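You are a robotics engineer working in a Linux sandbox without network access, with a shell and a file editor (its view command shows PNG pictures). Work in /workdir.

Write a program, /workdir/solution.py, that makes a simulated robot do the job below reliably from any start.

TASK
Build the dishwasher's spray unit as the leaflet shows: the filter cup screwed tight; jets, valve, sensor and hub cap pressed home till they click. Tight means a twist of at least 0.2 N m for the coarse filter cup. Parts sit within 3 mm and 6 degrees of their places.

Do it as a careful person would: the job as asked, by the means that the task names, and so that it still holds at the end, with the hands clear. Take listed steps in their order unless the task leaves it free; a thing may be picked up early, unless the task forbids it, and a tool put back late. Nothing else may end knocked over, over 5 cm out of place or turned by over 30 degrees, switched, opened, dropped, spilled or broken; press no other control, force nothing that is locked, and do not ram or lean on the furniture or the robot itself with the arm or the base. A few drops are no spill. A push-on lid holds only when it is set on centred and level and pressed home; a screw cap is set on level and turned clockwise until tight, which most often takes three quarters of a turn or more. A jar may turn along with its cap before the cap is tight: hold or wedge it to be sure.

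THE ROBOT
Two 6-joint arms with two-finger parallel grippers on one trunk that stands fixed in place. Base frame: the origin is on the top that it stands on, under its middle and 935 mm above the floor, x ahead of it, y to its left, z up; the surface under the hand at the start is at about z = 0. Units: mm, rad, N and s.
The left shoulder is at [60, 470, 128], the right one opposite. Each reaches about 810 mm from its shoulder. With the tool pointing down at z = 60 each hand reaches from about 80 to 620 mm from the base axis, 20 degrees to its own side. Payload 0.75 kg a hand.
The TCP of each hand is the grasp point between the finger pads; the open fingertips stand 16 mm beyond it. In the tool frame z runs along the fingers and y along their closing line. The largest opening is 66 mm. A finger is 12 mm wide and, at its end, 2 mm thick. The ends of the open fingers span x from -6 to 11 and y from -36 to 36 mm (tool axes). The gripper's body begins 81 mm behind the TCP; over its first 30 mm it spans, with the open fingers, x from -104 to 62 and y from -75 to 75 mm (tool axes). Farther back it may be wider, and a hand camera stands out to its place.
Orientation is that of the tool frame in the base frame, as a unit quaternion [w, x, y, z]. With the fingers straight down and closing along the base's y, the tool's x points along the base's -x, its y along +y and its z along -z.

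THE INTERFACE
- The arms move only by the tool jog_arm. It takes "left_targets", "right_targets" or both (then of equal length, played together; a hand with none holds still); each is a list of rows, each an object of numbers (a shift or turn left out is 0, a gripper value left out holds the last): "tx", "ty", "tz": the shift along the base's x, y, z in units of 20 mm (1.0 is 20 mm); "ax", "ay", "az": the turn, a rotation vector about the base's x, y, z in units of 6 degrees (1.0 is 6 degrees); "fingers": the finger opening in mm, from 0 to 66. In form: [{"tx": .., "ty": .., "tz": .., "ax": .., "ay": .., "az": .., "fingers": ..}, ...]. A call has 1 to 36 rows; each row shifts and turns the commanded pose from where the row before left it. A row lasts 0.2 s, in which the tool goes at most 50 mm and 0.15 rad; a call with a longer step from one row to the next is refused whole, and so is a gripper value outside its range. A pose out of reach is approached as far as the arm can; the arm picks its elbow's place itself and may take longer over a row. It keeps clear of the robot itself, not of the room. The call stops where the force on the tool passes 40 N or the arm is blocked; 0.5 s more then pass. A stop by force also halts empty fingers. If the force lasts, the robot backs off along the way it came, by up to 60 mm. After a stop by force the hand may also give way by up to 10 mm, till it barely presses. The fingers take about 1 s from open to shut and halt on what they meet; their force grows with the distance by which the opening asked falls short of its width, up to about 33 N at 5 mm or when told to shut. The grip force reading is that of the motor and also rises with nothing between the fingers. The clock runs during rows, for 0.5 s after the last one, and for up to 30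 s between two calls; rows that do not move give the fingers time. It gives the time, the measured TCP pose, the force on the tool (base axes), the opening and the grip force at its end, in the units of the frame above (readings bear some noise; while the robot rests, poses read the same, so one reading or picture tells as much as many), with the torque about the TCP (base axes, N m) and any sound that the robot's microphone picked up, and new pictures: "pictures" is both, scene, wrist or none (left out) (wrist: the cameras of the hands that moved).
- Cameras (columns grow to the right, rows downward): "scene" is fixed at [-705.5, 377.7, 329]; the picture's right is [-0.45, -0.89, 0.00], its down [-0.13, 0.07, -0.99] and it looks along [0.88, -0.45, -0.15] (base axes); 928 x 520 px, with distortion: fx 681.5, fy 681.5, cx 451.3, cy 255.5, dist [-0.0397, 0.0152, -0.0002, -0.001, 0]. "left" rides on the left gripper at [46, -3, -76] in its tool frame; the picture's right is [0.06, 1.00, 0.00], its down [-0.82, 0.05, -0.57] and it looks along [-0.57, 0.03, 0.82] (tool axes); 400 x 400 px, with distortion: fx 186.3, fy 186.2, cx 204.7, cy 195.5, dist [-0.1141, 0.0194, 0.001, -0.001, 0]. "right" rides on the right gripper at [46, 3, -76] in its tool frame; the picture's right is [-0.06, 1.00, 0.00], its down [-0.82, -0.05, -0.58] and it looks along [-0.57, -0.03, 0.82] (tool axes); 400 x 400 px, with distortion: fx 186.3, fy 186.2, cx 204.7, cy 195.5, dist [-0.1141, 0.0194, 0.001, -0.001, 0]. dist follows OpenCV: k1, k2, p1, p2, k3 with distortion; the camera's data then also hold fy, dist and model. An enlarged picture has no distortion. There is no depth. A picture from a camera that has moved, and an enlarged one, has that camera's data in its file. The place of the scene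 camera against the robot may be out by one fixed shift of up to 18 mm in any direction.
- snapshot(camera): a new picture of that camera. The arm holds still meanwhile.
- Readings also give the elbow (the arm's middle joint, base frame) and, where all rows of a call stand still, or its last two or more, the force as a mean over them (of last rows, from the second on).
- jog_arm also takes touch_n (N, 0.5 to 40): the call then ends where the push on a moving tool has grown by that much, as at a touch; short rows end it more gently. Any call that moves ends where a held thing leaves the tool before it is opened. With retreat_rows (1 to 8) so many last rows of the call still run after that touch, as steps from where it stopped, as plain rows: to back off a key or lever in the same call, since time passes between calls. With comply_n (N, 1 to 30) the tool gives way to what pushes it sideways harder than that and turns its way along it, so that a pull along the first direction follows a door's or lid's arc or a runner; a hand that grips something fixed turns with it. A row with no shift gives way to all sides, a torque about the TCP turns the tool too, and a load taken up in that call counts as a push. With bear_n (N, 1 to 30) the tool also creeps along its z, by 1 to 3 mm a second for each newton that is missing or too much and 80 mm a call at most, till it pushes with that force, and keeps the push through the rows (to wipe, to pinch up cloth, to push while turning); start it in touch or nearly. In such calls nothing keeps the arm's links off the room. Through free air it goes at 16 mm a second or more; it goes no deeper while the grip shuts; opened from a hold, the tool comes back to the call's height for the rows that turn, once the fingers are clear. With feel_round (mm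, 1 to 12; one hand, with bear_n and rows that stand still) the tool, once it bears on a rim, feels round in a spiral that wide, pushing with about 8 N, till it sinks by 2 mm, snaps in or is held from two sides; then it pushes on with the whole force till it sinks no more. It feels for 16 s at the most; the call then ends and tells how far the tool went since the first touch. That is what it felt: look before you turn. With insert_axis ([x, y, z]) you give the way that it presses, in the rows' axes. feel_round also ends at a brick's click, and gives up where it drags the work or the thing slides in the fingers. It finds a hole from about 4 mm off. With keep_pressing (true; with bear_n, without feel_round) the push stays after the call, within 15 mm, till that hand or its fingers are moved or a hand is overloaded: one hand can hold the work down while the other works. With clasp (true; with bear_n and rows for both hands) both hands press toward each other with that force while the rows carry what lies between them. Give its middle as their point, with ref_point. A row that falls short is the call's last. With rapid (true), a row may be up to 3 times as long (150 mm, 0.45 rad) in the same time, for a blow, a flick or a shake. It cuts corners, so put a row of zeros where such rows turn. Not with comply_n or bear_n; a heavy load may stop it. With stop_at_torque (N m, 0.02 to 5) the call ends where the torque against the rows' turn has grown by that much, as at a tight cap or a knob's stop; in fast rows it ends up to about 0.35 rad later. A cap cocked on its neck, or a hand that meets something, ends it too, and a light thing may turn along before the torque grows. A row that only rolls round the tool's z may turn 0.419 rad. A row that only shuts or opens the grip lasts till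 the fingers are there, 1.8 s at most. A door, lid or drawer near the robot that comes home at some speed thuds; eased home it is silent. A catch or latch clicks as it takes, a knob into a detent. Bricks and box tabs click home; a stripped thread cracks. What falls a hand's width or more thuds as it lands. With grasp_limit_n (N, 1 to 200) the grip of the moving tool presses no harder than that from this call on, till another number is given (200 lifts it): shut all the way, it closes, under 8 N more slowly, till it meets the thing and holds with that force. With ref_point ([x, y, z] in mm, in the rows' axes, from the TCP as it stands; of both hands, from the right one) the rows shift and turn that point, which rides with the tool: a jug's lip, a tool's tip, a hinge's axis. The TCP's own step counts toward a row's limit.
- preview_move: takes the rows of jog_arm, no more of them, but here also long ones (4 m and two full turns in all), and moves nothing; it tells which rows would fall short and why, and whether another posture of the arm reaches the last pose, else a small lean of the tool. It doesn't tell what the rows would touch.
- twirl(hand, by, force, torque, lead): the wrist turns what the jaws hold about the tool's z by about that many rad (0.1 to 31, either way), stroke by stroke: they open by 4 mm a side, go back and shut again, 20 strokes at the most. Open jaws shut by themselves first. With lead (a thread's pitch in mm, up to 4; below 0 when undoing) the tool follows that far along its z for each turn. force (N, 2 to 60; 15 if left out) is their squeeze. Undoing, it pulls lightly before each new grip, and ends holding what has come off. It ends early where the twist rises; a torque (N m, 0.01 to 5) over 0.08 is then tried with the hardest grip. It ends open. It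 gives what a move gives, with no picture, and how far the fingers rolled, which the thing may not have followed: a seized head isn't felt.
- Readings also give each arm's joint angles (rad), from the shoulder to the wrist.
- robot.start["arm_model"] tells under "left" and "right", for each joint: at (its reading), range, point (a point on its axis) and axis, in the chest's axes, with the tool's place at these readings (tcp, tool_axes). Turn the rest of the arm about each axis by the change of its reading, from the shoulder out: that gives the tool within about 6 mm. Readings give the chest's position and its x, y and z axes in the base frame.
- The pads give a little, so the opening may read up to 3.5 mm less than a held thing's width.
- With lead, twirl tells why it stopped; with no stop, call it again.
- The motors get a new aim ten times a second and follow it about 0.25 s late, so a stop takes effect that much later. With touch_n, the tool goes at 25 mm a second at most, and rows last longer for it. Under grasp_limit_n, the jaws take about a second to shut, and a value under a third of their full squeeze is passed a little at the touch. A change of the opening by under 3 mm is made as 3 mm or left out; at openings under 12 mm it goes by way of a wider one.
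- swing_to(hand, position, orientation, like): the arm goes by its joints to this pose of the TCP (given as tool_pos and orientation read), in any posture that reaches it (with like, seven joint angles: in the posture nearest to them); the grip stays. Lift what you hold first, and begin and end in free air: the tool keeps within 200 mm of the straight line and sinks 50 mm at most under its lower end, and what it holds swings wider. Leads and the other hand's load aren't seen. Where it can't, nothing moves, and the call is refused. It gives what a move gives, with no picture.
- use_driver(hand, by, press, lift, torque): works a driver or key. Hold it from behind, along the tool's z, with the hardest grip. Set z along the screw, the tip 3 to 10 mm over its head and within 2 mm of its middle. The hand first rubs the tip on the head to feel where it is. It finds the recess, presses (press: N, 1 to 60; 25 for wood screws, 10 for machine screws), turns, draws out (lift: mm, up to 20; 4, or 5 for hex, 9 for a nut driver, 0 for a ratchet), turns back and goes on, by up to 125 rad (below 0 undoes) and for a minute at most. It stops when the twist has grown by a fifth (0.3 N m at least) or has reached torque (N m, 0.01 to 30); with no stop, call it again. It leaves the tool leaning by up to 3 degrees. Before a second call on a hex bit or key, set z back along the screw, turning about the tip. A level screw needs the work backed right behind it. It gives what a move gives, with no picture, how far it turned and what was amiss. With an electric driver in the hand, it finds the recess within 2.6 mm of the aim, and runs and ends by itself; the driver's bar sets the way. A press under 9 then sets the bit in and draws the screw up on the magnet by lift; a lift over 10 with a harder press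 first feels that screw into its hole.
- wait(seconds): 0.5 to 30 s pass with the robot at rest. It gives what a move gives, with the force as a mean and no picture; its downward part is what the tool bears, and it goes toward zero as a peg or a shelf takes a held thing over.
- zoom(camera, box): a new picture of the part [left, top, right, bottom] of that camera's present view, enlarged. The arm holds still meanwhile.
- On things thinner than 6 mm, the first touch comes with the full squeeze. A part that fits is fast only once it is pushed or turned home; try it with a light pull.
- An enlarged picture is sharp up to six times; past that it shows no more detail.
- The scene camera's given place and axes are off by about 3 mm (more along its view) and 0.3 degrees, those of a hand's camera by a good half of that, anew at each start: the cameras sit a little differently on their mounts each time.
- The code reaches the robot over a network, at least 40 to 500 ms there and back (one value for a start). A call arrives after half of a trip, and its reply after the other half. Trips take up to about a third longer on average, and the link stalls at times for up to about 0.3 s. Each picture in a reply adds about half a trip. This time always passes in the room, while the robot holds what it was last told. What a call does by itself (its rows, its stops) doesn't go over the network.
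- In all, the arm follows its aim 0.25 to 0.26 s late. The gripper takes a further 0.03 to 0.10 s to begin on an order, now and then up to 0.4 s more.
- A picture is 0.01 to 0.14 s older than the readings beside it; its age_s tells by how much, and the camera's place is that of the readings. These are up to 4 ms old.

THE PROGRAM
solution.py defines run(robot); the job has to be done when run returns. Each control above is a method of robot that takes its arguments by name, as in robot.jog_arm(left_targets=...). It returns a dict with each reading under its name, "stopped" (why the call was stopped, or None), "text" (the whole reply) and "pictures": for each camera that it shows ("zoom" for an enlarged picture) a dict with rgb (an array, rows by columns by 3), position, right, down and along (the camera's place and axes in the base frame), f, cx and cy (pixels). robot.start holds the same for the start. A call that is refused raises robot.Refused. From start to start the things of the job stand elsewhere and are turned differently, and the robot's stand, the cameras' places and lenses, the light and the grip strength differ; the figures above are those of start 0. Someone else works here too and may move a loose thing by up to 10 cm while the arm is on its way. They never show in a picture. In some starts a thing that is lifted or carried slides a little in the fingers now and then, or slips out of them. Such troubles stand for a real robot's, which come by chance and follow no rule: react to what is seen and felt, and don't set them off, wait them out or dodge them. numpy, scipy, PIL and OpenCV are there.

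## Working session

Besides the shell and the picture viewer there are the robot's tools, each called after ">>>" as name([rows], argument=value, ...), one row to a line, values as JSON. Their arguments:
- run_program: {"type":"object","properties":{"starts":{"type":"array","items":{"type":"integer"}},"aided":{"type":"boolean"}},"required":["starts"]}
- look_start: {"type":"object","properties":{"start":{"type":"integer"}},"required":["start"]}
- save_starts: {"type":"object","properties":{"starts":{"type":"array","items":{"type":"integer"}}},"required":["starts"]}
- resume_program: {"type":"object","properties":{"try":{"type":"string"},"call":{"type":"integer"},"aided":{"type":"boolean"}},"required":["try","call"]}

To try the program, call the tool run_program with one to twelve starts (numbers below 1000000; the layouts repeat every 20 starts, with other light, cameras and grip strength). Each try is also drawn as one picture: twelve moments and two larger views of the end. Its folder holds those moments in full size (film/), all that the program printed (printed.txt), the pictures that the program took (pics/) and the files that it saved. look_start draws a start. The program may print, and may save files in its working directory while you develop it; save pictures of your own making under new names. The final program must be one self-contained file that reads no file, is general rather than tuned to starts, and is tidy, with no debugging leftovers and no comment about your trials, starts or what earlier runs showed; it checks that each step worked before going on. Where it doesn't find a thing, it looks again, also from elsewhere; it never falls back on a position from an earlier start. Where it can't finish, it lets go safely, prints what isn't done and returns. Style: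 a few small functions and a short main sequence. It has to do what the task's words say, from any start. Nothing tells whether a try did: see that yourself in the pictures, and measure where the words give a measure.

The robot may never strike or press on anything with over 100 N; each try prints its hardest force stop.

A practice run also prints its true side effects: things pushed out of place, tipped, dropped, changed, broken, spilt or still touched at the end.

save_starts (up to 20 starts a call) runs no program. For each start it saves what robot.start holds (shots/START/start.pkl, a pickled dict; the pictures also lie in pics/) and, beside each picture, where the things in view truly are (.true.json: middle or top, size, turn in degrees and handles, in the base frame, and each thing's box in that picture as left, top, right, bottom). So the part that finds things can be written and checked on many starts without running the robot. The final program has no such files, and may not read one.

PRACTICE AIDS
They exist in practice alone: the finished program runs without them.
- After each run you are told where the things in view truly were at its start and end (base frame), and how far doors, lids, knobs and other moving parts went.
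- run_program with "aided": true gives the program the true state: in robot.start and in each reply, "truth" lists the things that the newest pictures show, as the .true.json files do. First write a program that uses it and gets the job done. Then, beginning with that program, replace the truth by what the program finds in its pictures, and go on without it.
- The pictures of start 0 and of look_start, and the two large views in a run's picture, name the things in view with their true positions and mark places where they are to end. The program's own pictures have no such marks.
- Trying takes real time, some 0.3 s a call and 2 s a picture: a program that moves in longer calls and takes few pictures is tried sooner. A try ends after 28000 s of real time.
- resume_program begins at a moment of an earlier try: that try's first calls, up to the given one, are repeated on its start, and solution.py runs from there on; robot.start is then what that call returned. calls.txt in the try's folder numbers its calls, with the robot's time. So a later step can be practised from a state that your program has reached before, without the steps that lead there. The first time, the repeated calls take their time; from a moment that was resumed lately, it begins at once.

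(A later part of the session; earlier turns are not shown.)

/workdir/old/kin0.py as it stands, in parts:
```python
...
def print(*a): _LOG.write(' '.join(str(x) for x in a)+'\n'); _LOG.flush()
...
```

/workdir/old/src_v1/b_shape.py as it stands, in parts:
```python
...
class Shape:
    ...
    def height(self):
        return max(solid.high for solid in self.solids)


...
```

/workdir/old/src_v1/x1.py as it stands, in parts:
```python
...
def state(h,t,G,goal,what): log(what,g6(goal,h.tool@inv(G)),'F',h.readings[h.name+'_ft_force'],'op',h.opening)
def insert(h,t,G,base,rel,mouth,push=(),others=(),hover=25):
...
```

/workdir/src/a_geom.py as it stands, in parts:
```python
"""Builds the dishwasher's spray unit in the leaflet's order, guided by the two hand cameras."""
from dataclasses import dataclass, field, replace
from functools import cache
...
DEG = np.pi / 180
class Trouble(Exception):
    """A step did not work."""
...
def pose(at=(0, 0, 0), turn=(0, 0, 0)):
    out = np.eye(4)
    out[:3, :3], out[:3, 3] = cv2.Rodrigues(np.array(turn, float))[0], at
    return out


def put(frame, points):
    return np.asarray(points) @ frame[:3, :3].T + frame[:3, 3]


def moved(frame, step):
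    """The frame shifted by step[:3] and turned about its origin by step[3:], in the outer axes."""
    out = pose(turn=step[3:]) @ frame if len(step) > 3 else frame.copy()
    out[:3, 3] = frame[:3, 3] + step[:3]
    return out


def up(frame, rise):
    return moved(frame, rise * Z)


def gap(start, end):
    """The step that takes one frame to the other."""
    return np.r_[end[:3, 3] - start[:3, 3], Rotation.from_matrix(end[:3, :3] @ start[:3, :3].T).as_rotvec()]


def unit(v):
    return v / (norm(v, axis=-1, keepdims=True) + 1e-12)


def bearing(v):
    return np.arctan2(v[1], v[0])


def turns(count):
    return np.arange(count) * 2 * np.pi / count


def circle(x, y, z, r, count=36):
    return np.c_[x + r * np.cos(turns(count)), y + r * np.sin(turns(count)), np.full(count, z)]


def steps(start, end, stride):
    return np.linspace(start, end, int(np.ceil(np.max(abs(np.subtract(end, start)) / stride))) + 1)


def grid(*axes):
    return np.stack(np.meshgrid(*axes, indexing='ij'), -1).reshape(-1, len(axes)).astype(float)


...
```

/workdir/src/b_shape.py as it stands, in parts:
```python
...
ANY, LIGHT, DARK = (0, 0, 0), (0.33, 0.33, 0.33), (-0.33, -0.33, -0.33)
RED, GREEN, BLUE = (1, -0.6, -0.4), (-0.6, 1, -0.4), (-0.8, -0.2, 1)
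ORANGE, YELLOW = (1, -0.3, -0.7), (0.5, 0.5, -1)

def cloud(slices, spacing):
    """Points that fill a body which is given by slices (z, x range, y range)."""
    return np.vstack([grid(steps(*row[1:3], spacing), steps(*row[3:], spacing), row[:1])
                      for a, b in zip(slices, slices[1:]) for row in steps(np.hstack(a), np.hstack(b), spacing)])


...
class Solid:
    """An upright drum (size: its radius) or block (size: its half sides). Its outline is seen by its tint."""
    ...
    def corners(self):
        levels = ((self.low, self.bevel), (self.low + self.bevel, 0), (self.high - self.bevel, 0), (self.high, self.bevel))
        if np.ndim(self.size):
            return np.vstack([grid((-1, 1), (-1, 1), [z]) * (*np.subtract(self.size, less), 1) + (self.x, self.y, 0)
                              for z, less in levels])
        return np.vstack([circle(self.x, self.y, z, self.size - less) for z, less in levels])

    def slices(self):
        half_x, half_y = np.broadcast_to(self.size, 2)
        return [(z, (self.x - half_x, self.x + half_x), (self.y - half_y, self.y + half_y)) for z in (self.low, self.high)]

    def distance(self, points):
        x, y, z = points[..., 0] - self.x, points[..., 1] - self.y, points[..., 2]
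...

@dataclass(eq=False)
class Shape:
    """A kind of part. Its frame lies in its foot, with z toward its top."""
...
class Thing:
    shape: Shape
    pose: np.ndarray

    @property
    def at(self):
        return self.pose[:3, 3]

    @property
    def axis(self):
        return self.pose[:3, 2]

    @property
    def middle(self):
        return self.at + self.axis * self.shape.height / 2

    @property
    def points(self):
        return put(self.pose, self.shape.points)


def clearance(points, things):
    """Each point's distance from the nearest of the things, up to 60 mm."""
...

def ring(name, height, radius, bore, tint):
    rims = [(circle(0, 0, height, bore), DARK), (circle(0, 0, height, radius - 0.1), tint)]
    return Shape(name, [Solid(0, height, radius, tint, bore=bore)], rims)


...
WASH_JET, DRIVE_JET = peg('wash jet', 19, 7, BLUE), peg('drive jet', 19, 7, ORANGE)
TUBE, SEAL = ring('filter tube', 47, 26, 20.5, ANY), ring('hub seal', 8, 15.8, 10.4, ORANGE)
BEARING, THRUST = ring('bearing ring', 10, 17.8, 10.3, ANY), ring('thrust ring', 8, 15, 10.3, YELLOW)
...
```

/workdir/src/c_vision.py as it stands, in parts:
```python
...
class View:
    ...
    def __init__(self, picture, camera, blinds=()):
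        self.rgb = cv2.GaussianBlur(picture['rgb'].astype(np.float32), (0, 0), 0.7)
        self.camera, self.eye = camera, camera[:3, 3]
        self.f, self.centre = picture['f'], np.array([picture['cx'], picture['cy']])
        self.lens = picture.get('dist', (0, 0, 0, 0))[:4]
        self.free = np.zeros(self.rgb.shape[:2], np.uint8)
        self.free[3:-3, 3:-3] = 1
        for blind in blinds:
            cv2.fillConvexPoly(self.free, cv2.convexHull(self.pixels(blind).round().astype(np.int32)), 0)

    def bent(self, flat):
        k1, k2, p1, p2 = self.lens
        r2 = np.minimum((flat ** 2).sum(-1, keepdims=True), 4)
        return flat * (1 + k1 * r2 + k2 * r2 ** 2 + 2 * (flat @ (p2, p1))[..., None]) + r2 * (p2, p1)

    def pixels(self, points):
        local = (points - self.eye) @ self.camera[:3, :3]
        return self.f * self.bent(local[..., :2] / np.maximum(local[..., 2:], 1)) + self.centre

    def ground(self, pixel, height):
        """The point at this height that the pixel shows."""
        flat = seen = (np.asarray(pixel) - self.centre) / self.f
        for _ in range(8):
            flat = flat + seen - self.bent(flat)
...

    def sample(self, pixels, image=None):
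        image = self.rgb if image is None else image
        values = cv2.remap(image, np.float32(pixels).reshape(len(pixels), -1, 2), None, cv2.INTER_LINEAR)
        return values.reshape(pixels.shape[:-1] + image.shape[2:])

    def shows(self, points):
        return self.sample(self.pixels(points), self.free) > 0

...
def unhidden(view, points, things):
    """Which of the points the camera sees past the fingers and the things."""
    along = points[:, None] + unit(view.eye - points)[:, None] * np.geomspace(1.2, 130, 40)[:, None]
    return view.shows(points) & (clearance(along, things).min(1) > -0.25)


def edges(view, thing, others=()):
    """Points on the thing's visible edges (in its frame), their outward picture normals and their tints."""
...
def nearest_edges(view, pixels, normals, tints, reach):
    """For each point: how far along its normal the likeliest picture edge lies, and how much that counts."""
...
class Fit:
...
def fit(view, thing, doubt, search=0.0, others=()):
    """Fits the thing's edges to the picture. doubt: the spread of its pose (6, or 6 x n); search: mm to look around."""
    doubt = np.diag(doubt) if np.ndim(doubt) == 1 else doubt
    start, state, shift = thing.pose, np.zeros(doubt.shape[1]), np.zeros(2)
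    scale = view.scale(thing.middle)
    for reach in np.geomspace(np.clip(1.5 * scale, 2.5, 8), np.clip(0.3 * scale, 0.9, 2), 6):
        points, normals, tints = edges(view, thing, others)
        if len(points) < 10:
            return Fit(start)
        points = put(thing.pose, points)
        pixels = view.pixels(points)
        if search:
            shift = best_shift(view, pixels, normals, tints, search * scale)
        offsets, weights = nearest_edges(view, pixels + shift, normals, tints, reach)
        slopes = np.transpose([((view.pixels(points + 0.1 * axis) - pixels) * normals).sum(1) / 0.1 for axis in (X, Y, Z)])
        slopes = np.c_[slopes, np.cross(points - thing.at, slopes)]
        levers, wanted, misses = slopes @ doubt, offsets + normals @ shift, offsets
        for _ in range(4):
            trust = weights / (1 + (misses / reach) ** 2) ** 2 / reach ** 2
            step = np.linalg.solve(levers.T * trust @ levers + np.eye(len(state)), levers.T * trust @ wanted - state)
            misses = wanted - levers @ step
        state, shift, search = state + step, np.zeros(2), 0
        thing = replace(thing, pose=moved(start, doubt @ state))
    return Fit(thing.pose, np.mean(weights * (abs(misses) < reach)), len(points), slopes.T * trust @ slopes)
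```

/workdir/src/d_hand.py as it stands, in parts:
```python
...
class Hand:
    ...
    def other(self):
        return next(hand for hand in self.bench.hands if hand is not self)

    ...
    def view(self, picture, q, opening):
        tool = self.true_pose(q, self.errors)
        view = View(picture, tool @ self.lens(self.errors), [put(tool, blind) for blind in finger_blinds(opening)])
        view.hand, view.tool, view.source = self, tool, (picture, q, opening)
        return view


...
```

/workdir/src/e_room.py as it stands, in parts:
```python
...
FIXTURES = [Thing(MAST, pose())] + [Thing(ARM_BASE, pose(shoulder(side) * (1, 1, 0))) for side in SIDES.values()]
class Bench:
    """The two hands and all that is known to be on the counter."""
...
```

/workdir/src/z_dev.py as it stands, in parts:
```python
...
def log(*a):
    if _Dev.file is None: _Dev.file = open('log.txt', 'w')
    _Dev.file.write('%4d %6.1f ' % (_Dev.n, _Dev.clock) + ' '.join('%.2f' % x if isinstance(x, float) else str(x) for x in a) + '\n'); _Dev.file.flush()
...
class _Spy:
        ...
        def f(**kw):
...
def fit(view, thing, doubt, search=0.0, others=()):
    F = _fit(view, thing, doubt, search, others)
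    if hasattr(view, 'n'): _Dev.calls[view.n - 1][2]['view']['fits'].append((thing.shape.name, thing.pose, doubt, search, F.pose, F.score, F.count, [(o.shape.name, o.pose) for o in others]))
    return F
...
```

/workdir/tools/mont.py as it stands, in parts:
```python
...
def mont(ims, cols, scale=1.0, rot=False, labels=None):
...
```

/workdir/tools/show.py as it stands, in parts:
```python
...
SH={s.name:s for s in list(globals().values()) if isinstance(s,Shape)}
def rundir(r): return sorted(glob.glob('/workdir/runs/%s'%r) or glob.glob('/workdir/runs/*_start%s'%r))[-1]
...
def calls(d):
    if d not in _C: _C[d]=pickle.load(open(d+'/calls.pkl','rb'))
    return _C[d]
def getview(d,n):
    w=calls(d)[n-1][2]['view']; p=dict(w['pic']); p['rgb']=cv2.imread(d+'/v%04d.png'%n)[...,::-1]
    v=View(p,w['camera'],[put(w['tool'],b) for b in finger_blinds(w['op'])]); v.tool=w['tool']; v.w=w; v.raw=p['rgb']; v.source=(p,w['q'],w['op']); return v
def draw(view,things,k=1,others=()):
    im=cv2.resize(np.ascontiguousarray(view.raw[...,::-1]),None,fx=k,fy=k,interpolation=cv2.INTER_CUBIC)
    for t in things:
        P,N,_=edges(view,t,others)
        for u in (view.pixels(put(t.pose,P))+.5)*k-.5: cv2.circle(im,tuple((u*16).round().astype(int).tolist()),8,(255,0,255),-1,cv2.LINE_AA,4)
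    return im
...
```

```bash
cd /workdir
cat > tools/data.py <<'EOF'
import sys; sys.path.insert(0,'/workdir/tools')
from show import *
import json,time
RUNS=sorted(glob.glob('/workdir/runs/019_*')+glob.glob('/workdir/runs/020_*'),key=lambda d:int(d.split('start')[-1]))
class R:
    def __init__(s,start): s.start=start
def load(d,calibrated=True):
    S,cal,start=pickle.load(open(d+'/state.pkl','rb')); b=Bench(R(start)); H={h.name:h for h in b.hands}
    if calibrated:
        for h,(e,m) in zip(b.hands,cal): h.errors=e
    V=[]
    for n,c in enumerate(calls(d),1):
        if 'view' in c[2]:
            g=getview(d,n); v=H[g.w['hand']].view(*g.source); v.raw=g.raw; v.num=n; V.append(v)
    n=int(d.split('start')[-1])%20; tr={}
    for c in ('scene','left','right'):
        for t in json.load(open(f'/workdir/shots/{n}/pics/000_{c}.true.json'))['things']: tr[t['name'],tuple(t['centre'])]=t
    return b,S,[v for v in V if v.f<250],[v for v in V if v.f>250],list(tr.values())
EOF
cat > tmp/t.py <<'EOF'
import sys; sys.path.insert(0,'/workdir/tools')
from data import *
import warnings; warnings.simplefilter('ignore')
ims=[]
for d in RUNS[1],RUNS[4],RUNS[6],RUNS[8]:
    b,S,V,Zm,tr=load(d); xs,ys=np.arange(620,0,-1.5),np.arange(480,-640,-1.5); P=grid(xs,ys,[9]).reshape(len(xs),len(ys),3); M=[]
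    for v in V:
        u=v.pixels(P); m=v.sample(u); m[v.sample(u,v.free)==0]=np.nan; m[norm((P-v.eye)[...,:2],axis=-1)>1.4*v.eye[2]]=np.nan; M.append(m)
    M=np.array(M); n=np.isfinite(M[...,0]).sum(0); im=np.nan_to_num(np.nanmedian(M,0)); im[n<3]*=(1,.3,1); ims.append(im[...,::-1].astype(np.uint8))
cv2.imwrite('/workdir/tmp/a.png',mont(ims,2))
EOF
python3 tmp/t.py
```

```text
(no output)
```

View /workdir/tmp/a.png

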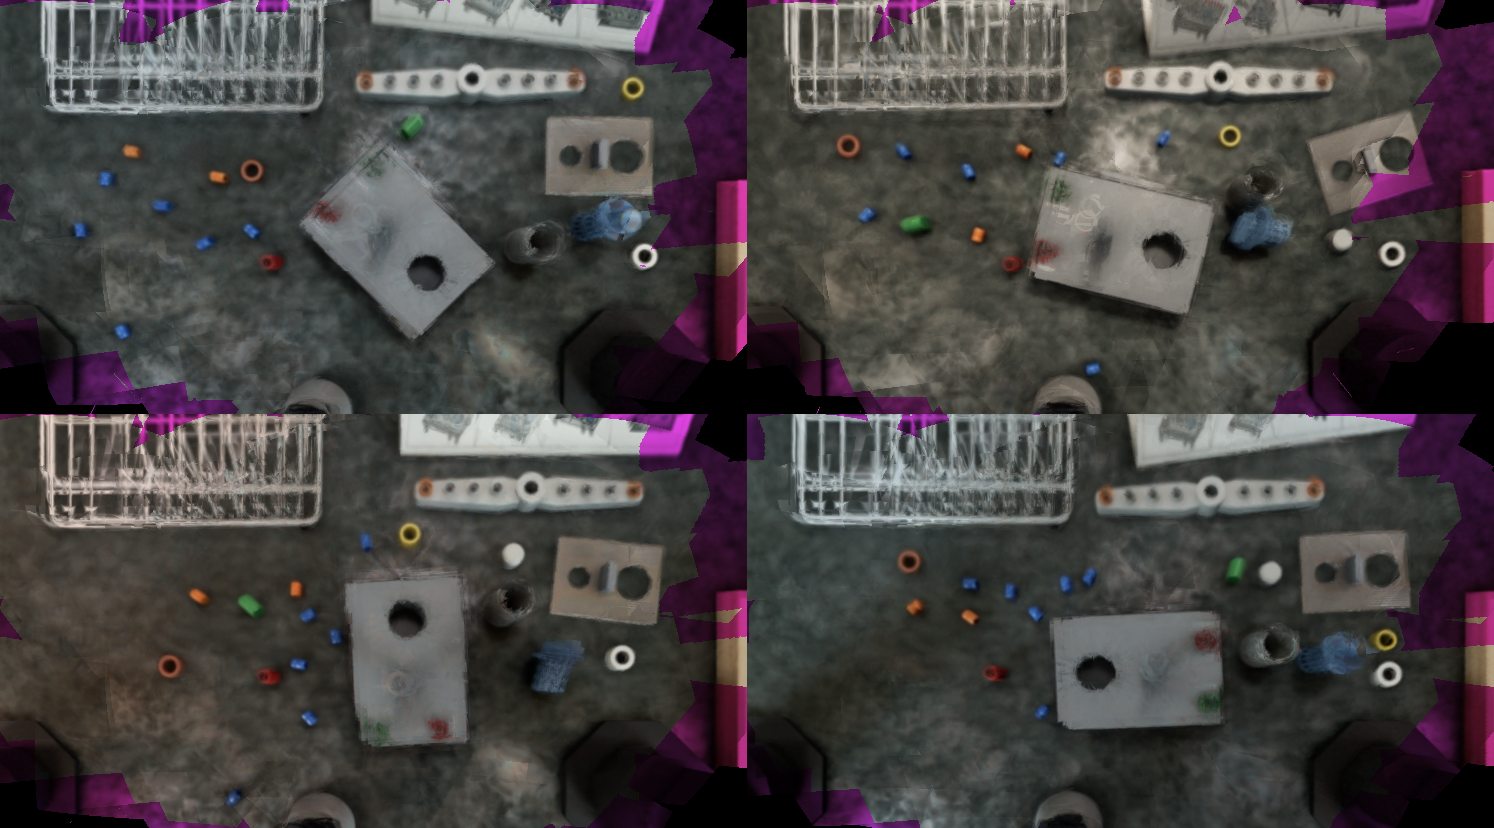

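```bash
cd /workdir && cat > tmp/t.py <<'EOF'
import sys; sys.path.insert(0,'/workdir/tools')
from data import *
import collections,colorsys
H=collections.defaultdict(list)
for d in RUNS:
    b,S,V,Zm,tr=load(d)
    for t in tr:
        if t['name'].split()[-1] in ('sump','tube','strainer','arm') or 'bearing' in t['name']: continue
        for h in b.hands:
            c=[]
            for v in V:
                P=np.array(t['centre'])+grid(*[np.arange(-14,15,2)]*2,[2])
                if v.hand is h and v.shows(P).all():
                    x=v.sample(v.pixels(P)); c.append(x[np.argsort(-np.ptp(x,axis=1))[:25]].mean(0))
            if c: c=np.median(c,0); H[t['name']].append(((colorsys.rgb_to_hsv(*c)[0]*360+60)%360-60,np.ptp(c)))
for k,x in H.items(): print(k,np.percentile(x,[0,10,50,90,100],axis=0).T.round().tolist())
EOF
python3 tmp/t.py
python3 - <<'EOF'
import sys; sys.path.insert(0,'/workdir/tools')
from show import *
ims=[];d=rundir('013*')
for n,c in enumerate(calls(d),1):
    w=c[2].get('view')
    if w and w['fits'] and w['fits'][0][0] in('hub seal','bearing ring','thrust ring','hub cap') and w['pic']['f']>400 and len(ims)<16:
        v=getview(d,n); f=w['fits'][0]; ims.append(draw(v,[Thing(SH[f[0]],f[4])],.8))
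cv2.imwrite('/workdir/tmp/a.png',mont([ims[i] for i in (0,1,4,5,8,9,12,13,14,15)],5))
EOF
```

```text
hub seal [[13.0, 16.0, 17.0, 18.0, 21.0], [54.0, 60.0, 70.0, 83.0, 90.0]]
thrust ring [[43.0, 47.0, 50.0, 51.0, 73.0], [30.0, 90.0, 97.0, 116.0, 123.0]]
drain check valve [[1.0, 2.0, 3.0, 5.0, 6.0], [77.0, 83.0, 92.0, 104.0, 106.0]]
water sensor [[113.0, 115.0, 123.0, 130.0, 134.0], [58.0, 60.0, 67.0, 75.0, 83.0]]
coarse filter cup [[200.0, 205.0, 210.0, 212.0, 213.0], [34.0, 42.0, 57.0, 68.0, 71.0]]
wash jet [[211.0, 215.0, 218.0, 220.0, 221.0], [60.0, 77.0, 95.0, 113.0, 124.0]]
drive jet [[21.0, 21.0, 24.0, 28.0, 29.0], [99.0, 123.0, 137.0, 155.0, 160.0]]
```

View /workdir/tmp/a.png

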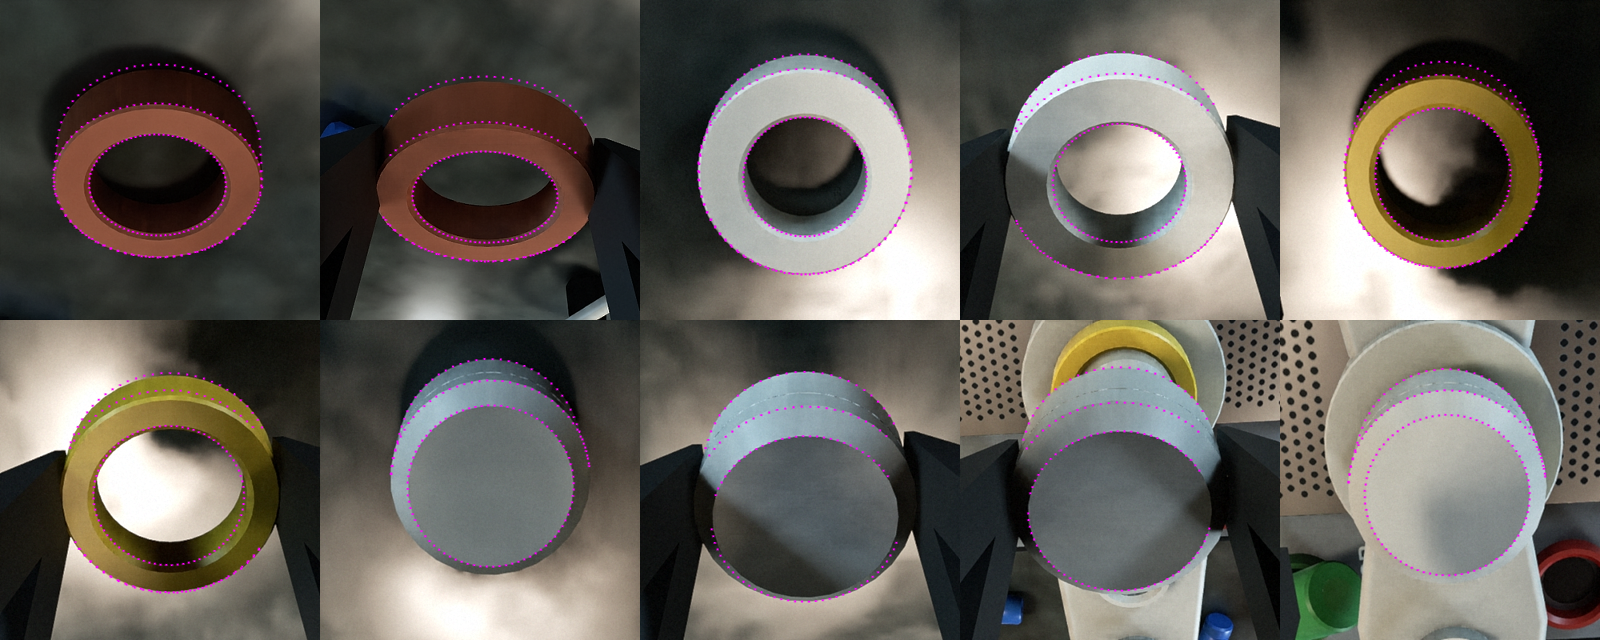

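```bash
cd /workdir && python3 - <<'EOF'
s=open('src/b_shape.py').read()
a=s.index("        if np.ndim(self.size):\n            across = np.maximum(abs(x)"); b=s.index("@dataclass(eq=False)\nclass Shape")
s=s[:a]+'''        if np.ndim(self.size):
            across = np.maximum(abs(x) - self.size[0], abs(y) - self.size[1])
        else:
            across = np.sqrt(x * x + y * y) - self.size
        along = np.maximum(self.low - z, z - self.high)
        outside = np.maximum(np.maximum(across, along), 0.707 * (across + along + self.bevel))
        return np.maximum(outside, self.bore - self.size - across) if self.bore else outside


'''+s[b:]
open('src/b_shape.py','w').write(s)
EOF
cat > tmp/t.py <<'EOF'
import sys; sys.path.insert(0,'/workdir/tools')
from show import *
d=rundir('013*'); ims=[]
def mk(name,p):
    if name=='hub cap':
        h,r,br,bz=p; return Shape(name,[Solid(0,h-bz,r,ANY),Solid(0,h,r-br)],[(circle(0,0,h,r-br),ANY),(circle(0,0,h-bz,r),ANY)])
    h,r,b,bore,ch=p; t=SH[name].solids[0].tint
    return Shape(name,[Solid(0,h,r,t,bevel=b,bore=bore)],[(circle(0,0,h,r-b),ANY),(circle(0,0,h,bore+ch),ANY),(circle(0,0,ch,bore),ANY)])
for name,p in (('hub seal',[8,15.8,.7,10.4,1]),('bearing ring',[10,17.8,.7,10.3,1]),('thrust ring',[8,14.9,.7,10.3,1]),('hub cap',[17,15.7,2.8,4]),('filter tube',[47,26,1,20.5,1])):
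    D=[(getview(r,n),c[2]['view']['fits'][0]) for r in (d,rundir('011*')) for n,c in enumerate(calls(r),1) if 'view' in c[2] and c[2]['view']['fits'] and c[2]['view']['fits'][0][0]==name and c[2]['view']['pic']['f']>300][:3]
    def ev(p,show=False):
        sc=[]
        for i,(v,f) in enumerate(D):
            t=Thing(mk(name,p),f[4].copy())
            if i==0: t.pose[2,3]=0
            F=fit(v,t,(2,2,1,.005,.005,0) if i==0 else (2,2,2,.04,.04,0)); t.pose=F.pose
            P,N,T=edges(v,t); o,w=nearest_edges(v,v.pixels(put(t.pose,P)),N,T,2); sc.append(np.mean(w*np.exp(-o*o/2)))
            if show: print('  ',F.score,F.pose[2,3]); ims.append(draw(v,[t],.8)) if i<2 else 0
        return np.mean(sc)
    p=np.array(p,float); best=ev(p)
    for st in (1,.5,.25,.25,.12):
        for i in range(name!='hub cap',len(p)):
            for s in (-st,st):
                q=p.copy(); q[i]=max(.05,q[i]+s); e=ev(q)
                if e>best: best,p=e,q
    print(name,p,best); ev(p,True)
cv2.imwrite('/workdir/tmp/a.png',mont(ims,5))
EOF
python3 tmp/t.py
```

```text
hub seal [ 8.   16.55  0.7  10.4   1.  ] 0.725502073997491
   0.7736347823886541 -1.20040968256087
   0.8639235480171014 51.118050622949994
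   0.8633736777064578 158.80637396750427
bearing ring [10.   17.8   0.17 10.3   1.  ] 0.7315897032696806
   0.8018154540883189 1.7331567840533897
   0.9048022578651059 51.16181180068016
   0.9172427386968093 159.0245765411957
thrust ring [ 8.  14.9  0.3 10.3  1. ] 0.7232839033403956
   0.7480052805905437 0.23612466900911544
   0.9068803631295405 50.62750042377491
   0.914796834460874 162.54371490960844
hub cap [16.88 15.2   2.8   2.88] 0.7760401069486408
   0.8858273786566326 5.480213588383933
   0.9021636921798716 54.34941780804542
   0.8100962388131301 162.54936975237675
filter tube [47.  26.   1.  20.5  1. ] 0.6316647543288659
   0.5425621650155261 1.2359167717918083
   0.8345289119210734 53.037278628006575
   0.7533894370432785 70.84111352361622
```

View /workdir/tmp/a.png

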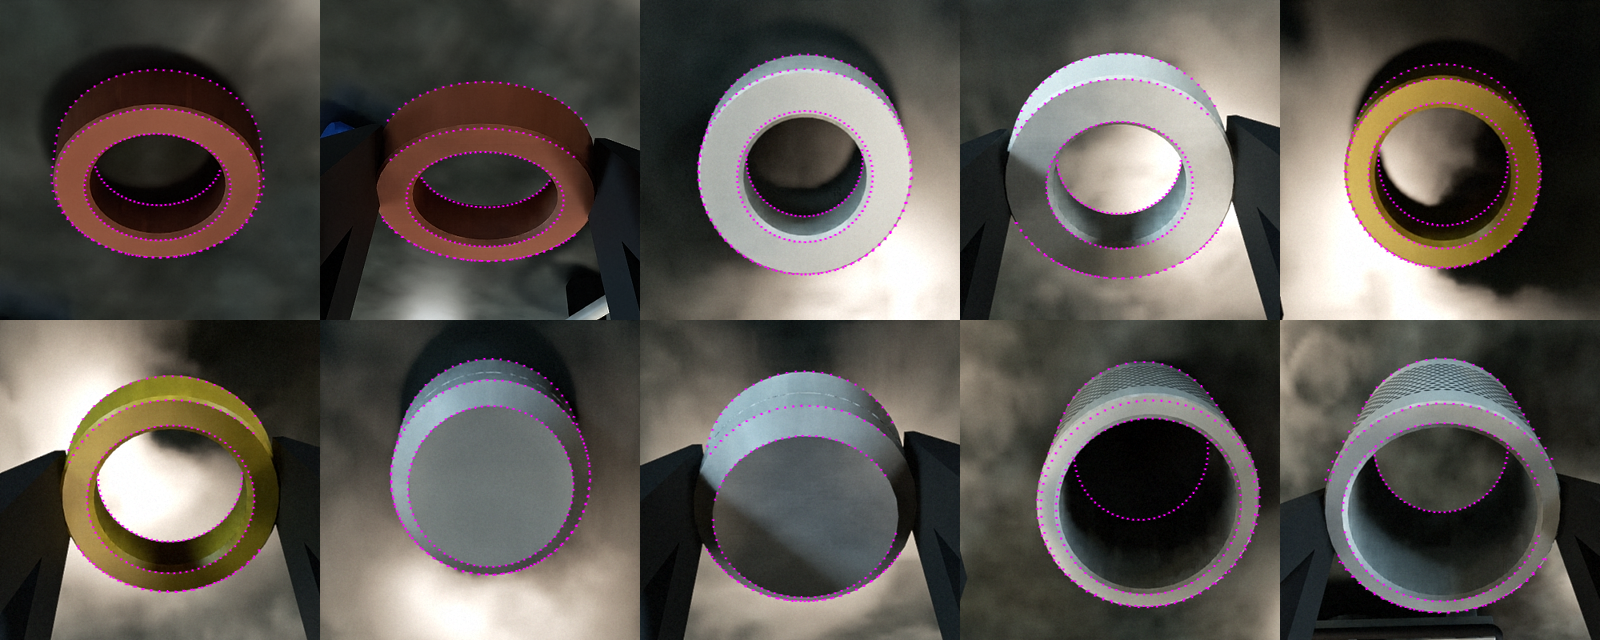

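```bash
cd /workdir && python3 - <<'EOF'
s=open('src/b_shape.py').read()
a=s.index("RED, GREEN, BLUE"); b=s.index("def cloud")
s=s[:a]+'''RED, BROWN, ORANGE, YELLOW, GREEN, BLUE = (tuple(np.cos(hue * DEG - turns(3))) for hue in (3, 17, 24, 50, 123, 215))


'''+s[b:]
a=s.index("@dataclass(eq=False)\nclass Shape"); b=s.index("    @property\n    def at(self)")
s=s[:a]+'''@dataclass(eq=False)
class Shape:
    """A kind of part. Its frame lies in its foot, with z toward its top."""
    name: str
    solids: list
    rims: list                # (points, tint) of the edges that show on its upper faces
    marks: list               # (middle, inner radius, outer radius, tint) of the patches that give it away from above
    grip: tuple = None        # the point between the pads
    width: float = 0          # how wide it is there
    bite: float = 5           # how far the fingertips go past that point
    squeeze: float = 200      # the most that the grip may press (N)
    spins: int = 16           # how many turns about its axis are told apart that all look alike
    lies: float = None        # the tilt at which it lies on its side
    disc: float = None        # the radius of the disc that tells its top from its foot

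    def __post_init__(self):
        self.height = max(solid.high for solid in self.solids)
        self.corners = np.vstack([solid.corners() for solid in self.solids])
        self.points = np.vstack([cloud(solid.slices(), 16) for solid in self.solids])
        self.reach = norm(self.points - self.height / 2 * Z, axis=1).max()

    def resting(self, place, heading, tilt=0.0):
        """Its pose when it rests on that place with its top tilted toward the heading."""
        frame = pose(place, heading * Z) @ pose(turn=tilt * Y) @ pose(-self.height / 2 * Z)
        return up(frame, place[2] - put(frame, self.corners)[:, 2].min())


@dataclass(eq=False)
class Thing:
    shape: Shape
    pose: np.ndarray
    bears: list = field(default_factory=list)     # the things that are fitted to it
    top_is_known: bool = False

    def move_to(self, frame):
        for thing in self.bears:
            thing.move_to(frame @ inv(self.pose) @ thing.pose)
        self.pose = frame

    def family(self):
        return [self] + [member for thing in self.bears for member in thing.family()]

'''+s[b:]
a=s.index("def ring(")
s=s[:a]+'''def ring(name, height, radius, bore, tint, **traits):
    rims = [(circle(0, 0, z, r), ANY) for z, r in ((height, radius - 0.5), (height, bore + 1), (1, bore))]
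    return Shape(name, [Solid(0, height, radius, ANY if tint is LIGHT else tint, bevel=0.5, bore=bore)], rims,
                 [(height * Z, bore, radius, tint)], width=2 * radius, **traits)


def peg(name, levels, radius, tint, **traits):
    return Shape(name, [Solid(low, high, radius, tint, bevel=0.9) for low, high in zip(levels, levels[1:])], [],
                 [(1.3 * radius * Z, 0, 1.2 * radius, tint)], width=2 * radius, bite=5.3, lies=90 * DEG, **traits)


DECK, WELL = 44, 82
SENSOR_PORT, VALVE_PORT = (-64, 46), (-64, -36)
INNER_SOCKETS, END_SOCKETS = (-50, 50, -85, 85, -120, 120), (-155, 155)

SUMP = Shape('sump',
             [Solid(0, DECK - 0.1, (111, 76), None, 25), Solid(DECK, 82, 16, ANY, bevel=1.5), Solid(81, 135, 10, ANY, bevel=1),
              Solid(DECK, 52, 13.4, GREEN, *SENSOR_PORT, bore=10.3), Solid(DECK, 52, 13.4, RED, *VALVE_PORT, bore=10.3)],
             [(grid((-85, 135), (-75, 75), [DECK]), LIGHT), (circle(WELL, 0, DECK, 26.6), DARK), (circle(0, 0, 135, 6.8), DARK)],
             [((*SENSOR_PORT, 54), 0, 14, GREEN), ((*VALVE_PORT, 54), 0, 14, RED)], spins=1)
SENSOR = peg('sensor', (0, 28), 10, GREEN, grip=18 * Z, disc=5.1)
VALVE = peg('valve', (0, 24), 10, RED, grip=16 * Z, disc=6.8)
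WASH_JET = peg('wash jet', (0, 6, 19), 7, BLUE, grip=13 * Z, disc=1.8)
DRIVE_JET = peg('drive jet', (0, 6, 19), 7, ORANGE, grip=13 * Z, disc=3.3)
TUBE = ring('filter tube', 47, 26, 20.4, LIGHT, grip=41 * Z)
SEAL = ring('hub seal', 8, 16.2, 10.3, BROWN, grip=4.5 * Z, bite=3, squeeze=7)
BEARING = ring('bearing ring', 10, 18, 10.4, LIGHT, grip=5.5 * Z, bite=3.5)
THRUST = ring('thrust ring', 8, 15, 10.4, YELLOW, grip=4.5 * Z, bite=3)
CAP = Shape('hub cap', [Solid(0, 14.5, 16, ANY), Solid(0, 17.5, 13)], [(circle(0, 0, 17.5, 13), ANY), (circle(0, 0, 14.5, 16), ANY)],
            [(16 * Z, 0, 16, LIGHT)], grip=8 * Z, width=32, bite=4)
CUP = Shape('filter cup', [Solid(0, 47, 19.5, ANY, bevel=1.5), Solid(47, 51, 29, ANY, bevel=0.7), Solid(51, 70, 21)], [],
            [(40 * Z, 0, 28, BLUE)], grip=49 * Z, width=58, lies=78 * DEG)
STRAINER = Shape('strainer', [Solid(0, 0.9, (79, 59), None, 42), Solid(1, 21, (5.9, 19.7), ANY, 35, bevel=1)],
                 [(grid((-37, 121), (-59, 59), [1]), ANY), (circle(0, 0, 1, 17.1), ANY), (circle(WELL, 0, 1, 26.9), ANY)],
                 [(Z, 0, 17, DARK), (WELL * X + Z, 0, 27, DARK)], grip=(35, 0, 14), width=40, spins=1)
ARM = Shape('spray arm',
            [Solid(0, 18, 22, bore=10.3), Solid(0, 12.9, (172, 15))]
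            + [Solid(13, 18.3, 10.2, ORANGE if x in END_SOCKETS else ANY, x, bore=7.3) for x in INNER_SOCKETS + END_SOCKETS],
            [(circle(0, 0, 18, 10.3), DARK), (circle(0, 0, 18, 21.9), LIGHT)]
            + [(circle(x, 0, 13.2, 5), DARK) for x in INNER_SOCKETS + END_SOCKETS],
            [((x, 0, 17), 0, 11, ORANGE) for x in END_SOCKETS], grip=9 * Z, width=44, spins=2)

# In the order in which they are best told from all else.
KIT = [ARM, STRAINER, CUP, TUBE, THRUST, BEARING, CAP, SEAL, VALVE, SENSOR] + [DRIVE_JET] * 2 + [WASH_JET] * 6
'''
open('src/b_shape.py','w').write(s)
s=open('src/c_vision.py').read()
s=s.replace('''        self.free[3:-3, 3:-3] = 1
        for blind in blinds:
            cv2.fillConvexPoly(self.free, cv2.convexHull(self.pixels(blind).round().astype(np.int32)), 0)
''','''        self.free[3:-3, 3:-3] = 1
        self.free = self.free_of(blinds)

    def free_of(self, bodies):
        """The free pixels that none of these bodies, given by their corners, covers."""
        free = self.free.copy()
        for corners in bodies:
            cv2.fillConvexPoly(free, cv2.convexHull(self.pixels(corners).round().astype(np.int32)), 0)
        return free
''')
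a=s.index("    def bent("); b=s.index("    def sample(")
s=s[:a]+'''    def pixels(self, points):
        x, y, z = np.moveaxis((points - self.eye) @ self.camera[:3, :3], -1, 0)
        x, y = x / np.maximum(z, 1), y / np.maximum(z, 1)
        (k1, k2, p1, p2), r2 = self.lens, np.minimum(x * x + y * y, 4)
        stretch = 1 + r2 * (k1 + k2 * r2) + 2 * (p2 * x + p1 * y)
        return self.f * np.stack([x * stretch + p2 * r2, y * stretch + p1 * r2], -1) + self.centre

'''+s[b:]
s=s.replace("        thing = replace(thing, pose=moved(start, doubt @ state))","        thing = Thing(thing.shape, moved(start, doubt @ state))")
open('src/c_vision.py','w').write(s)
s=open('src/a_geom.py').read()
s=s.replace("dataclass, field, replace","dataclass, field"); open('src/a_geom.py','w').write(s)
EOF
cat > src/f_find.py <<'EOF'


# ---------------------------------------------------------------- finding the things

CELL = 2.5
COUNTER = grid(steps(-20, 620, CELL), steps(-590, 480, CELL), [0]).reshape(len(steps(-20, 620, CELL)), -1, 3)


def unexplained(view, things):
    """The free pixels that show none of these things."""
    return cv2.erode(view.free_of([put(thing.pose, solid.corners()) for thing in things for solid in thing.shape.solids]), None)


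def top_view(views, known, height, tint):
    """A map of how much of the tint there is at that height: the median of the views that show each place."""
    layers, places = [], COUNTER + height * Z
    for view in views:
        pixels = view.pixels(places)
        likeness = view.rgb @ tint - 2 * abs(view.rgb @ np.cross(tint, unit(np.ones(3))))
        likeness = likeness if tint in (LIGHT, DARK) else np.maximum(likeness, 0)
        seen = view.sample(pixels, unexplained(view, known)) & (norm(places - view.eye, axis=-1) < 1.8 * view.eye[2])
        layers.append(np.where(seen, view.sample(pixels, np.float32(likeness)), np.inf))
    layers = np.sort(layers, 0)
    count = np.isfinite(layers).sum(0, keepdims=True)
    median = np.take_along_axis(layers, np.maximum(count - 1, 0) // 2, 0)[0]
    return np.where(count[0], median, np.median(median[count[0] > 0]))


def spots(views, known, mark, floor, count):
    """The places that look most like the mark, each with its strength."""
    middle, inner, outer, tint = mark
    radii = np.hypot(*np.meshgrid(*[np.arange(-15, 16) * CELL] * 2))
    inside = (radii >= inner) & (radii <= outer)
    around = [radii < inner - 2] * (inner > 0) + [(radii > outer + 1) & (radii < outer + 8)]
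    likeness = top_view(views, known, floor + middle[2], tint)
    strength = np.min([cv2.filter2D(likeness, -1, inside / inside.sum() - rest / rest.sum()) for rest in around], 0)
    peaks = (strength == cv2.dilate(strength, np.ones((9, 9)))) & (strength > 3)
    return sorted(zip(strength[peaks], COUNTER[peaks] + floor * Z), key=lambda spot: -spot[0])[:count]


def guesses(views, known, shape, floor=0, slack=7):
    """Where the shape's marks suggest it: for each such place its strength and the poses it may have there."""
    if len(shape.marks) == 1:
        attitudes = [(0, 0)] + [(heading, shape.lies) for heading in turns(12)[:6 if shape.disc else 12] if shape.lies]
        return [(strength, [shape.resting(place, *angles) for angles in attitudes])
                for strength, place in spots(views, known, shape.marks[0], floor, KIT.count(shape) + 2)]
    first, second = (np.multiply(mark[0], (1, 1, 0)) for mark in shape.marks)
    ones, others = (spots(views, known, mark, floor, 25) for mark in shape.marks)
    pairs = [(min(s, t), [pose(a, (bearing(b - a) - bearing(second - first)) * Z) @ pose(-first)])
             for s, a in ones for t, b in others if abs(norm(b - a) - norm(second - first)) < slack]
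    return sorted(pairs, key=lambda pair: -pair[0])[:6]


def sliding(thing, shift, turn, play=1.0):
    """The doubt of a resting thing's pose: it may have slid and turned; the rest is the camera's own play."""
    is_round = thing.shape.spins > 2 and abs(thing.axis[2]) > 0.9
    return shift, shift, 1.5 * play, 0.005 * play, 0.005 * play, 0 if is_round else turn


def best_fit(views, known, shape, poses):
    """The pose, out of these, that the three views with the best sight of the place bear out best."""
    first = Thing(shape, poses[0])
    views = sorted(views, key=lambda view: -unhidden(view, first.points, known).mean() ** 2 / norm(first.middle - view.eye))[:3]
    fits = []
    for thing in (Thing(shape, frame) for frame in poses):
        each = [fit(view, thing, sliding(thing, 4, 0.2, 0.2), 0.15 * shape.width + 2, known) for view in views]
        fits.append(Fit(max(each, key=lambda found: found.score).pose, np.mean([found.score for found in each])))
    return max(fits, key=lambda found: found.score)


def find_parts(views, known, shapes, floor=0):
    """Those of the shapes that the views show resting at that height."""
    parts = []
    for shape in dict.fromkeys(shapes):
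        guessed = guesses(views, known + parts, shape, floor)
        fits = [(strength, best_fit(views, known + parts, shape, poses))
                for strength, poses in guessed if strength > 0.3 * guessed[0][0]]
        for strength, found in sorted(fits, key=lambda entry: -entry[0] * entry[1].score ** 4):
            part = Thing(shape, found.pose)
            is_new = clearance(part.middle[None], known + parts)[0] > 3
            log('cand', shape.name, float(strength), found.score, part.middle, is_new)
            if found.score > 0.5 and is_new and sum(other.shape is shape for other in parts) < shapes.count(shape):
                parts.append(part)
    return parts


def sight_sump(view, guess, others=()):
    rough = fit(view, Thing(SUMP, guess), (10, 10, 10, 0.05, 0.05, 0.1), 25, others)
    return fit(view, Thing(SUMP, rough.pose), (20, 20, 20, 0.1, 0.1, 0.1), 0, others)


def find_sump(views):
    """The sump's rough pose, from views that need not agree with each other."""
    fits = [sight_sump(view, poses[0]) for view in views for _, poses in guesses([view], [], SUMP, slack=12)[:3]]
    best = max(fits, key=lambda found: found.count * found.score ** 4, default=Fit(None))
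    if best.score < 0.55:
        raise Trouble('the sump is not to be seen')
    return SUMP.resting(best.pose[:3, 3] * (1, 1, 0), bearing(best.pose[:, 0]))


def find_clutter(views, known):
    """Points that fill whatever else stands about: the places that look bright in nearly all views."""
    points = grid(steps(100, 760, 10), steps(-700, 560, 10), steps(30, 280, 10))
    points, seen, dark = points, np.zeros(len(points)), np.zeros(len(points))
    for view in views:
        grey, free = view.rgb.mean(-1), unexplained(view, known)
        bright = cv2.dilate(np.uint8(grey > 1.8 * np.percentile(grey[free > 0], 30)), np.ones((7, 7)))
        pixels = view.pixels(points.reshape(67, -1, 3))
        shown = view.sample(pixels, free).ravel()
        seen, dark = seen + shown, dark + shown * (1 - view.sample(pixels, bright).ravel())
    return points[(seen >= 4) & (dark <= 0.1 * seen)]
EOF
cat > tools/find.py <<'EOF'
import sys; sys.path.insert(0,'/workdir/tools')
import show
L=[]; show.log=lambda *a: L.append(a)
from data import *
for d in [r for r in RUNS if len(sys.argv)<2 or r.split('start')[-1] in sys.argv[1:]]:
    b,S,V,Zm,tr=load(d,False); t=time.time(); S0=find_sump(V[:16]); t1=time.time()
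    b,S,V,Zm,tr=load(d); L.clear(); K=FIXTURES+[Thing(SUMP,S)]; P=find_parts(V,K,KIT); t2=time.time()
    print(d[-7:],'sump',(gap(S,S0)[[0,1,5]]*(1,1,57)).round(),'%.0fs %.0fs'%(t1-t,t2-t1),len(P))
    pickle.dump([(p.shape.name,p.pose) for p in P],open(d+'/parts.pkl','wb')); out=[]
    for sh in dict.fromkeys(KIT):
        o=sh.name.split()[-1 if sh not in(BEARING,THRUST,DRIVE_JET,WASH_JET) else 0]+':'
        for a in L:
            if a[1]==sh.name and a[5]:
                p=[p for p in P if p.shape is sh and norm(p.middle-a[4])<.01]; e=''
                if p:
                    c=put(p[0].pose,(sh.corners.min(0)+sh.corners.max(0))/2); m=[x for x in tr if sh.name in x['name'] and norm((x['centre']-c)[:2])<14]
                    if not m: e='?'
                    elif sh.lies:
                        k=180 if sh.disc else 360; dy=(bearing(p[0].axis)/DEG-m[0]['yaw']-180+k/2)%k-k/2; dt=np.arccos(p[0].axis[2])/DEG-m[0]['tilt']
                        e='T!' if abs(dt)>20 else 'y%d'%dy if m[0]['tilt'] and abs(dy)>10 else ''
                o+=(' %d/%d%s' if p else ' (%d/%d%s)')%(a[2],a[3]*100,e)
        out.append(o)
    print('   ',' '.join(out))
EOF
(python3 tools/find.py 1 2 3 4 8 > tmp/o1 2>&1 & python3 tools/find.py 9 10 11 14 17 > tmp/o2 2>&1; wait; cat tmp/o1 tmp/o2)
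```

```text
Traceback (most recent call last):
  File "/workdir/tools/find.py", line 2, in <module>
    import show
  File "/workdir/tools/show.py", line 4, in <module>
    for f in sorted(glob.glob('/workdir/src/[a-w]_*.py')): exec(compile(open(f).read(),f,'exec'))
                                                           ~~~~^^^^^^^^^^^^^^^^^^^^^^^^^^^^^^^^^^
  File "/workdir/src/e_room.py", line 9, in <module>
    ARM_BASE = Shape('arm base', [Solid(0, 22, 108), Solid(0, 80, 80), Solid(0, 165, 62)])
TypeError: Shape.__init__() missing 2 required positional arguments: 'rims' and 'marks'
Traceback (most recent call last):
  File "/workdir/tools/find.py", line 2, in <module>
    import show
  File "/workdir/tools/show.py", line 4, in <module>
    for f in sorted(glob.glob('/workdir/src/[a-w]_*.py')): exec(compile(open(f).read(),f,'exec'))
                                                           ~~~~^^^^^^^^^^^^^^^^^^^^^^^^^^^^^^^^^^
  File "/workdir/src/e_room.py", line 9, in <module>
    ARM_BASE = Shape('arm base', [Solid(0, 22, 108), Solid(0, 80, 80), Solid(0, 165, 62)])
TypeError: Shape.__init__() missing 2 required positional arguments: 'rims' and 'marks'
```

```bash
cd /workdir && sed -i 's/    rims: list                #/    rims: list = ()           #/; s/    marks: list               #/    marks: list = ()          #/' src/b_shape.py; export OMP_NUM_THREADS=1 OPENBLAS_NUM_THREADS=1; (python3 tools/find.py 1 2 3 4 8 > tmp/o1 2>&1 & python3 tools/find.py 9 10 11 14 17 > tmp/o2 2>&1; wait; cat tmp/o1; grep -q Traceback tmp/o1 || cat tmp/o2)
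```

```text
_start1 sump [  1. -10.  -2.] 1s 9s 18
    arm: 25/76 (13/25) (13/25) strainer: 39/58? (47/42) (49/37) (41/36) (43/33) cup: 22/53 tube: 80/83 (30/41) (28/37) thrust: 58/77 bearing: 124/71 (42/47) (48/38) cap: 85/53? (51/34) (51/25) seal: 27/78 (12/28) (13/25) valve: 41/89 (25/53) (18/56) sensor: 32/74 drive: 72/81 56/79? wash: 39/87 52/77 56/73? 57/72 47/72 46/70
_start2 sump [12.  5.  3.] 1s 8s 16
    arm: 27/71 strainer: 51/91 (45/57) (41/57) (41/49) (42/44) (41/39) cup: 26/84 tube: 91/73 (30/48) (31/47) thrust: 21/73? (8/24) bearing: (34/49) (33/47) (34/43) cap: (72/43) (60/38) (54/29) seal: 33/80 (10/31) (11/25) valve: 41/98 (15/51) sensor: 31/67 drive: 67/81 56/73? wash: 62/81 54/82 50/82 50/80 51/76 44/66
_start3 sump [ 5. -1. -3.] 1s 8s 17
    arm: 33/76 (33/19) (33/18) (15/22) (15/21) strainer: 55/83 (48/39) (34/42) (37/23) cup: (19/47) tube: 91/80 thrust: 57/73 bearing: 123/76 (45/24) cap: 117/65? (57/37) (52/32) seal: 37/70 valve: 50/97 sensor: 37/80 drive: 68/75? 77/72 wash: 46/80? 49/75 51/69 46/69 51/65 46/65T!
_start4 sump [  9. -15.   1.] 1s 9s 18
    arm: 34/66 strainer: 44/87 (40/50) (47/38) (47/37) (40/30) (40/29) cup: 17/50y89 tube: 76/62 (31/26) thrust: 45/68 bearing: 87/61 (41/47) (30/48) cap: 60/60? (70/41) (65/26) seal: 26/69 (8/20) valve: 52/95 sensor: 41/92 drive: 65/77? 68/71 wash: 68/81 54/77 64/73 49/73? 52/70 59/66
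Traceback (most recent call last):
  File "/workdir/tools/find.py", line 6, in <module>
    b,S,V,Zm,tr=load(d,False); t=time.time(); S0=find_sump(V[:16]); t1=time.time()
                                                 ~~~~~~~~~^^^^^^^^
  File "/workdir/src/f_find.py", line 97, in find_sump
    raise Trouble('the sump is not to be seen')
show.Trouble: the sump is not to be seen
```

```bash
cd /workdir && cat tmp/o2 | cut -c1-420; cat > tmp/t.py <<'EOF'
import sys; sys.path.insert(0,'/workdir/tools')
from data import *
ims=[]
for n,name,at in ((1,'strainer',None),(1,'filter cup',None),(4,'filter cup',None),(1,'hub cap',None),(2,'bearing ring',(240,-488,0)),(2,'hub cap',(293,-465,0))):
    d=[r for r in RUNS if r.endswith('start%d'%n)][0]; b,S,V,Zm,tr=load(d); P=[Thing(SH[a],p) for a,p in pickle.load(open(d+'/parts.pkl','rb'))]
    t=Thing(SH[name],pose(at)) if at else [p for p in P if p.shape.name==name][0]; K=[p for p in P if p is not t]+[Thing(SUMP,S)]
    for v in sorted(V,key=lambda view: -unhidden(view, t.points, K).mean() ** 2 / norm(t.middle - view.eye))[:3]:
        F=fit(v,t,sliding(t,4,.2,.2),4,K); im=draw(v,[Thing(t.shape,F.pose)],3,K); u=(v.pixels(t.middle)*3).astype(int); im=np.pad(im,((130,130),(130,130),(0,0)))
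        ims.append(im[u[1]:u[1]+260,u[0]:u[0]+260])
cv2.imwrite('/workdir/tmp/a.png',mont(ims,6))
EOF
python3 tmp/t.py
```

```text
_start9 sump [11.  1.  1.] 1s 8s 18
    arm: 34/65 strainer: 47/91 (41/46) (44/39) (44/35) (43/34) (44/32) cup: 25/80 tube: 88/71 thrust: 40/73 bearing: 99/61 (32/49) (31/45) cap: 71/68? (58/36) (78/28) seal: 36/72 (12/25) (11/22) valve: 55/98 (20/55) (25/47) sensor: 36/89 drive: 65/77? 66/64 wash: 47/89 50/88 46/82 46/76 39/65? 39/56
start10 sump [1. 6. 2.] 1s 8s 18
    arm: 31/72 strainer: 49/92 (59/42) (45/45) (45/44) (46/40) (45/35) cup: 13/74y-61 tube: 88/80 (30/48) (28/45) thrust: 46/71 bearing: 114/72 (37/45) cap: 112/66? (62/39) (76/27) seal: 32/74 (13/26) (13/24) valve: 46/96 (29/55) (24/57) sensor: 29/92 drive: 69/83? 64/80 wash: 47/83 49/78 39/82 47/77 31/75 44/66?
start11 sump [ -2. -24.   6.] 1s 8s 18
    arm: 37/74 (37/25) (37/24) strainer: 52/88 (34/49) (42/39) (35/34) (38/27) (36/28) cup: 6/59? tube: 103/83 thrust: 41/77 bearing: 142/75 cap: 76/68? (55/39) (56/33) seal: 48/84 valve: 49/91 (15/50) sensor: 36/80 drive: 87/78 84/78? wash: 57/81 59/77 54/74 49/74 51/70 52/65?
start14 sump [-7.  9.  3.] 1s 8s 16
    arm: 32/70 (12/24) (12/22) strainer: (52/45) (45/45) (42/36) (43/34) (46/33) (43/32) cup: 23/86 tube: 78/71 (26/36) thrust: 9/69 (7/18) (7/17) bearing: (37/42) (27/43) (32/34) cap: 104/64? (57/39) (60/28) seal: 19/77 (11/32) (9/20) valve: 40/92 (18/49) (15/52) sensor: 32/86 drive: 48/79 65/65? wash: 56/79 50/80? 43/81 48/75 39/74 45/67
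start17 sump [-5. -6. -1.] 1s 8s 18
    arm: 33/75 strainer: 49/56? (51/45) (49/41) (49/38) (49/36) (49/34) cup: 19/81 tube: 82/78 (30/49) (36/31) thrust: 57/76 bearing: 52/71 (42/51) (50/39) cap: 71/74? (74/39) (55/36) seal: 37/82 valve: 44/97 (20/54) (19/48) sensor: 33/88 drive: 73/84 70/73? wash: 54/86 54/80 49/80 40/77 44/75 45/74?
```

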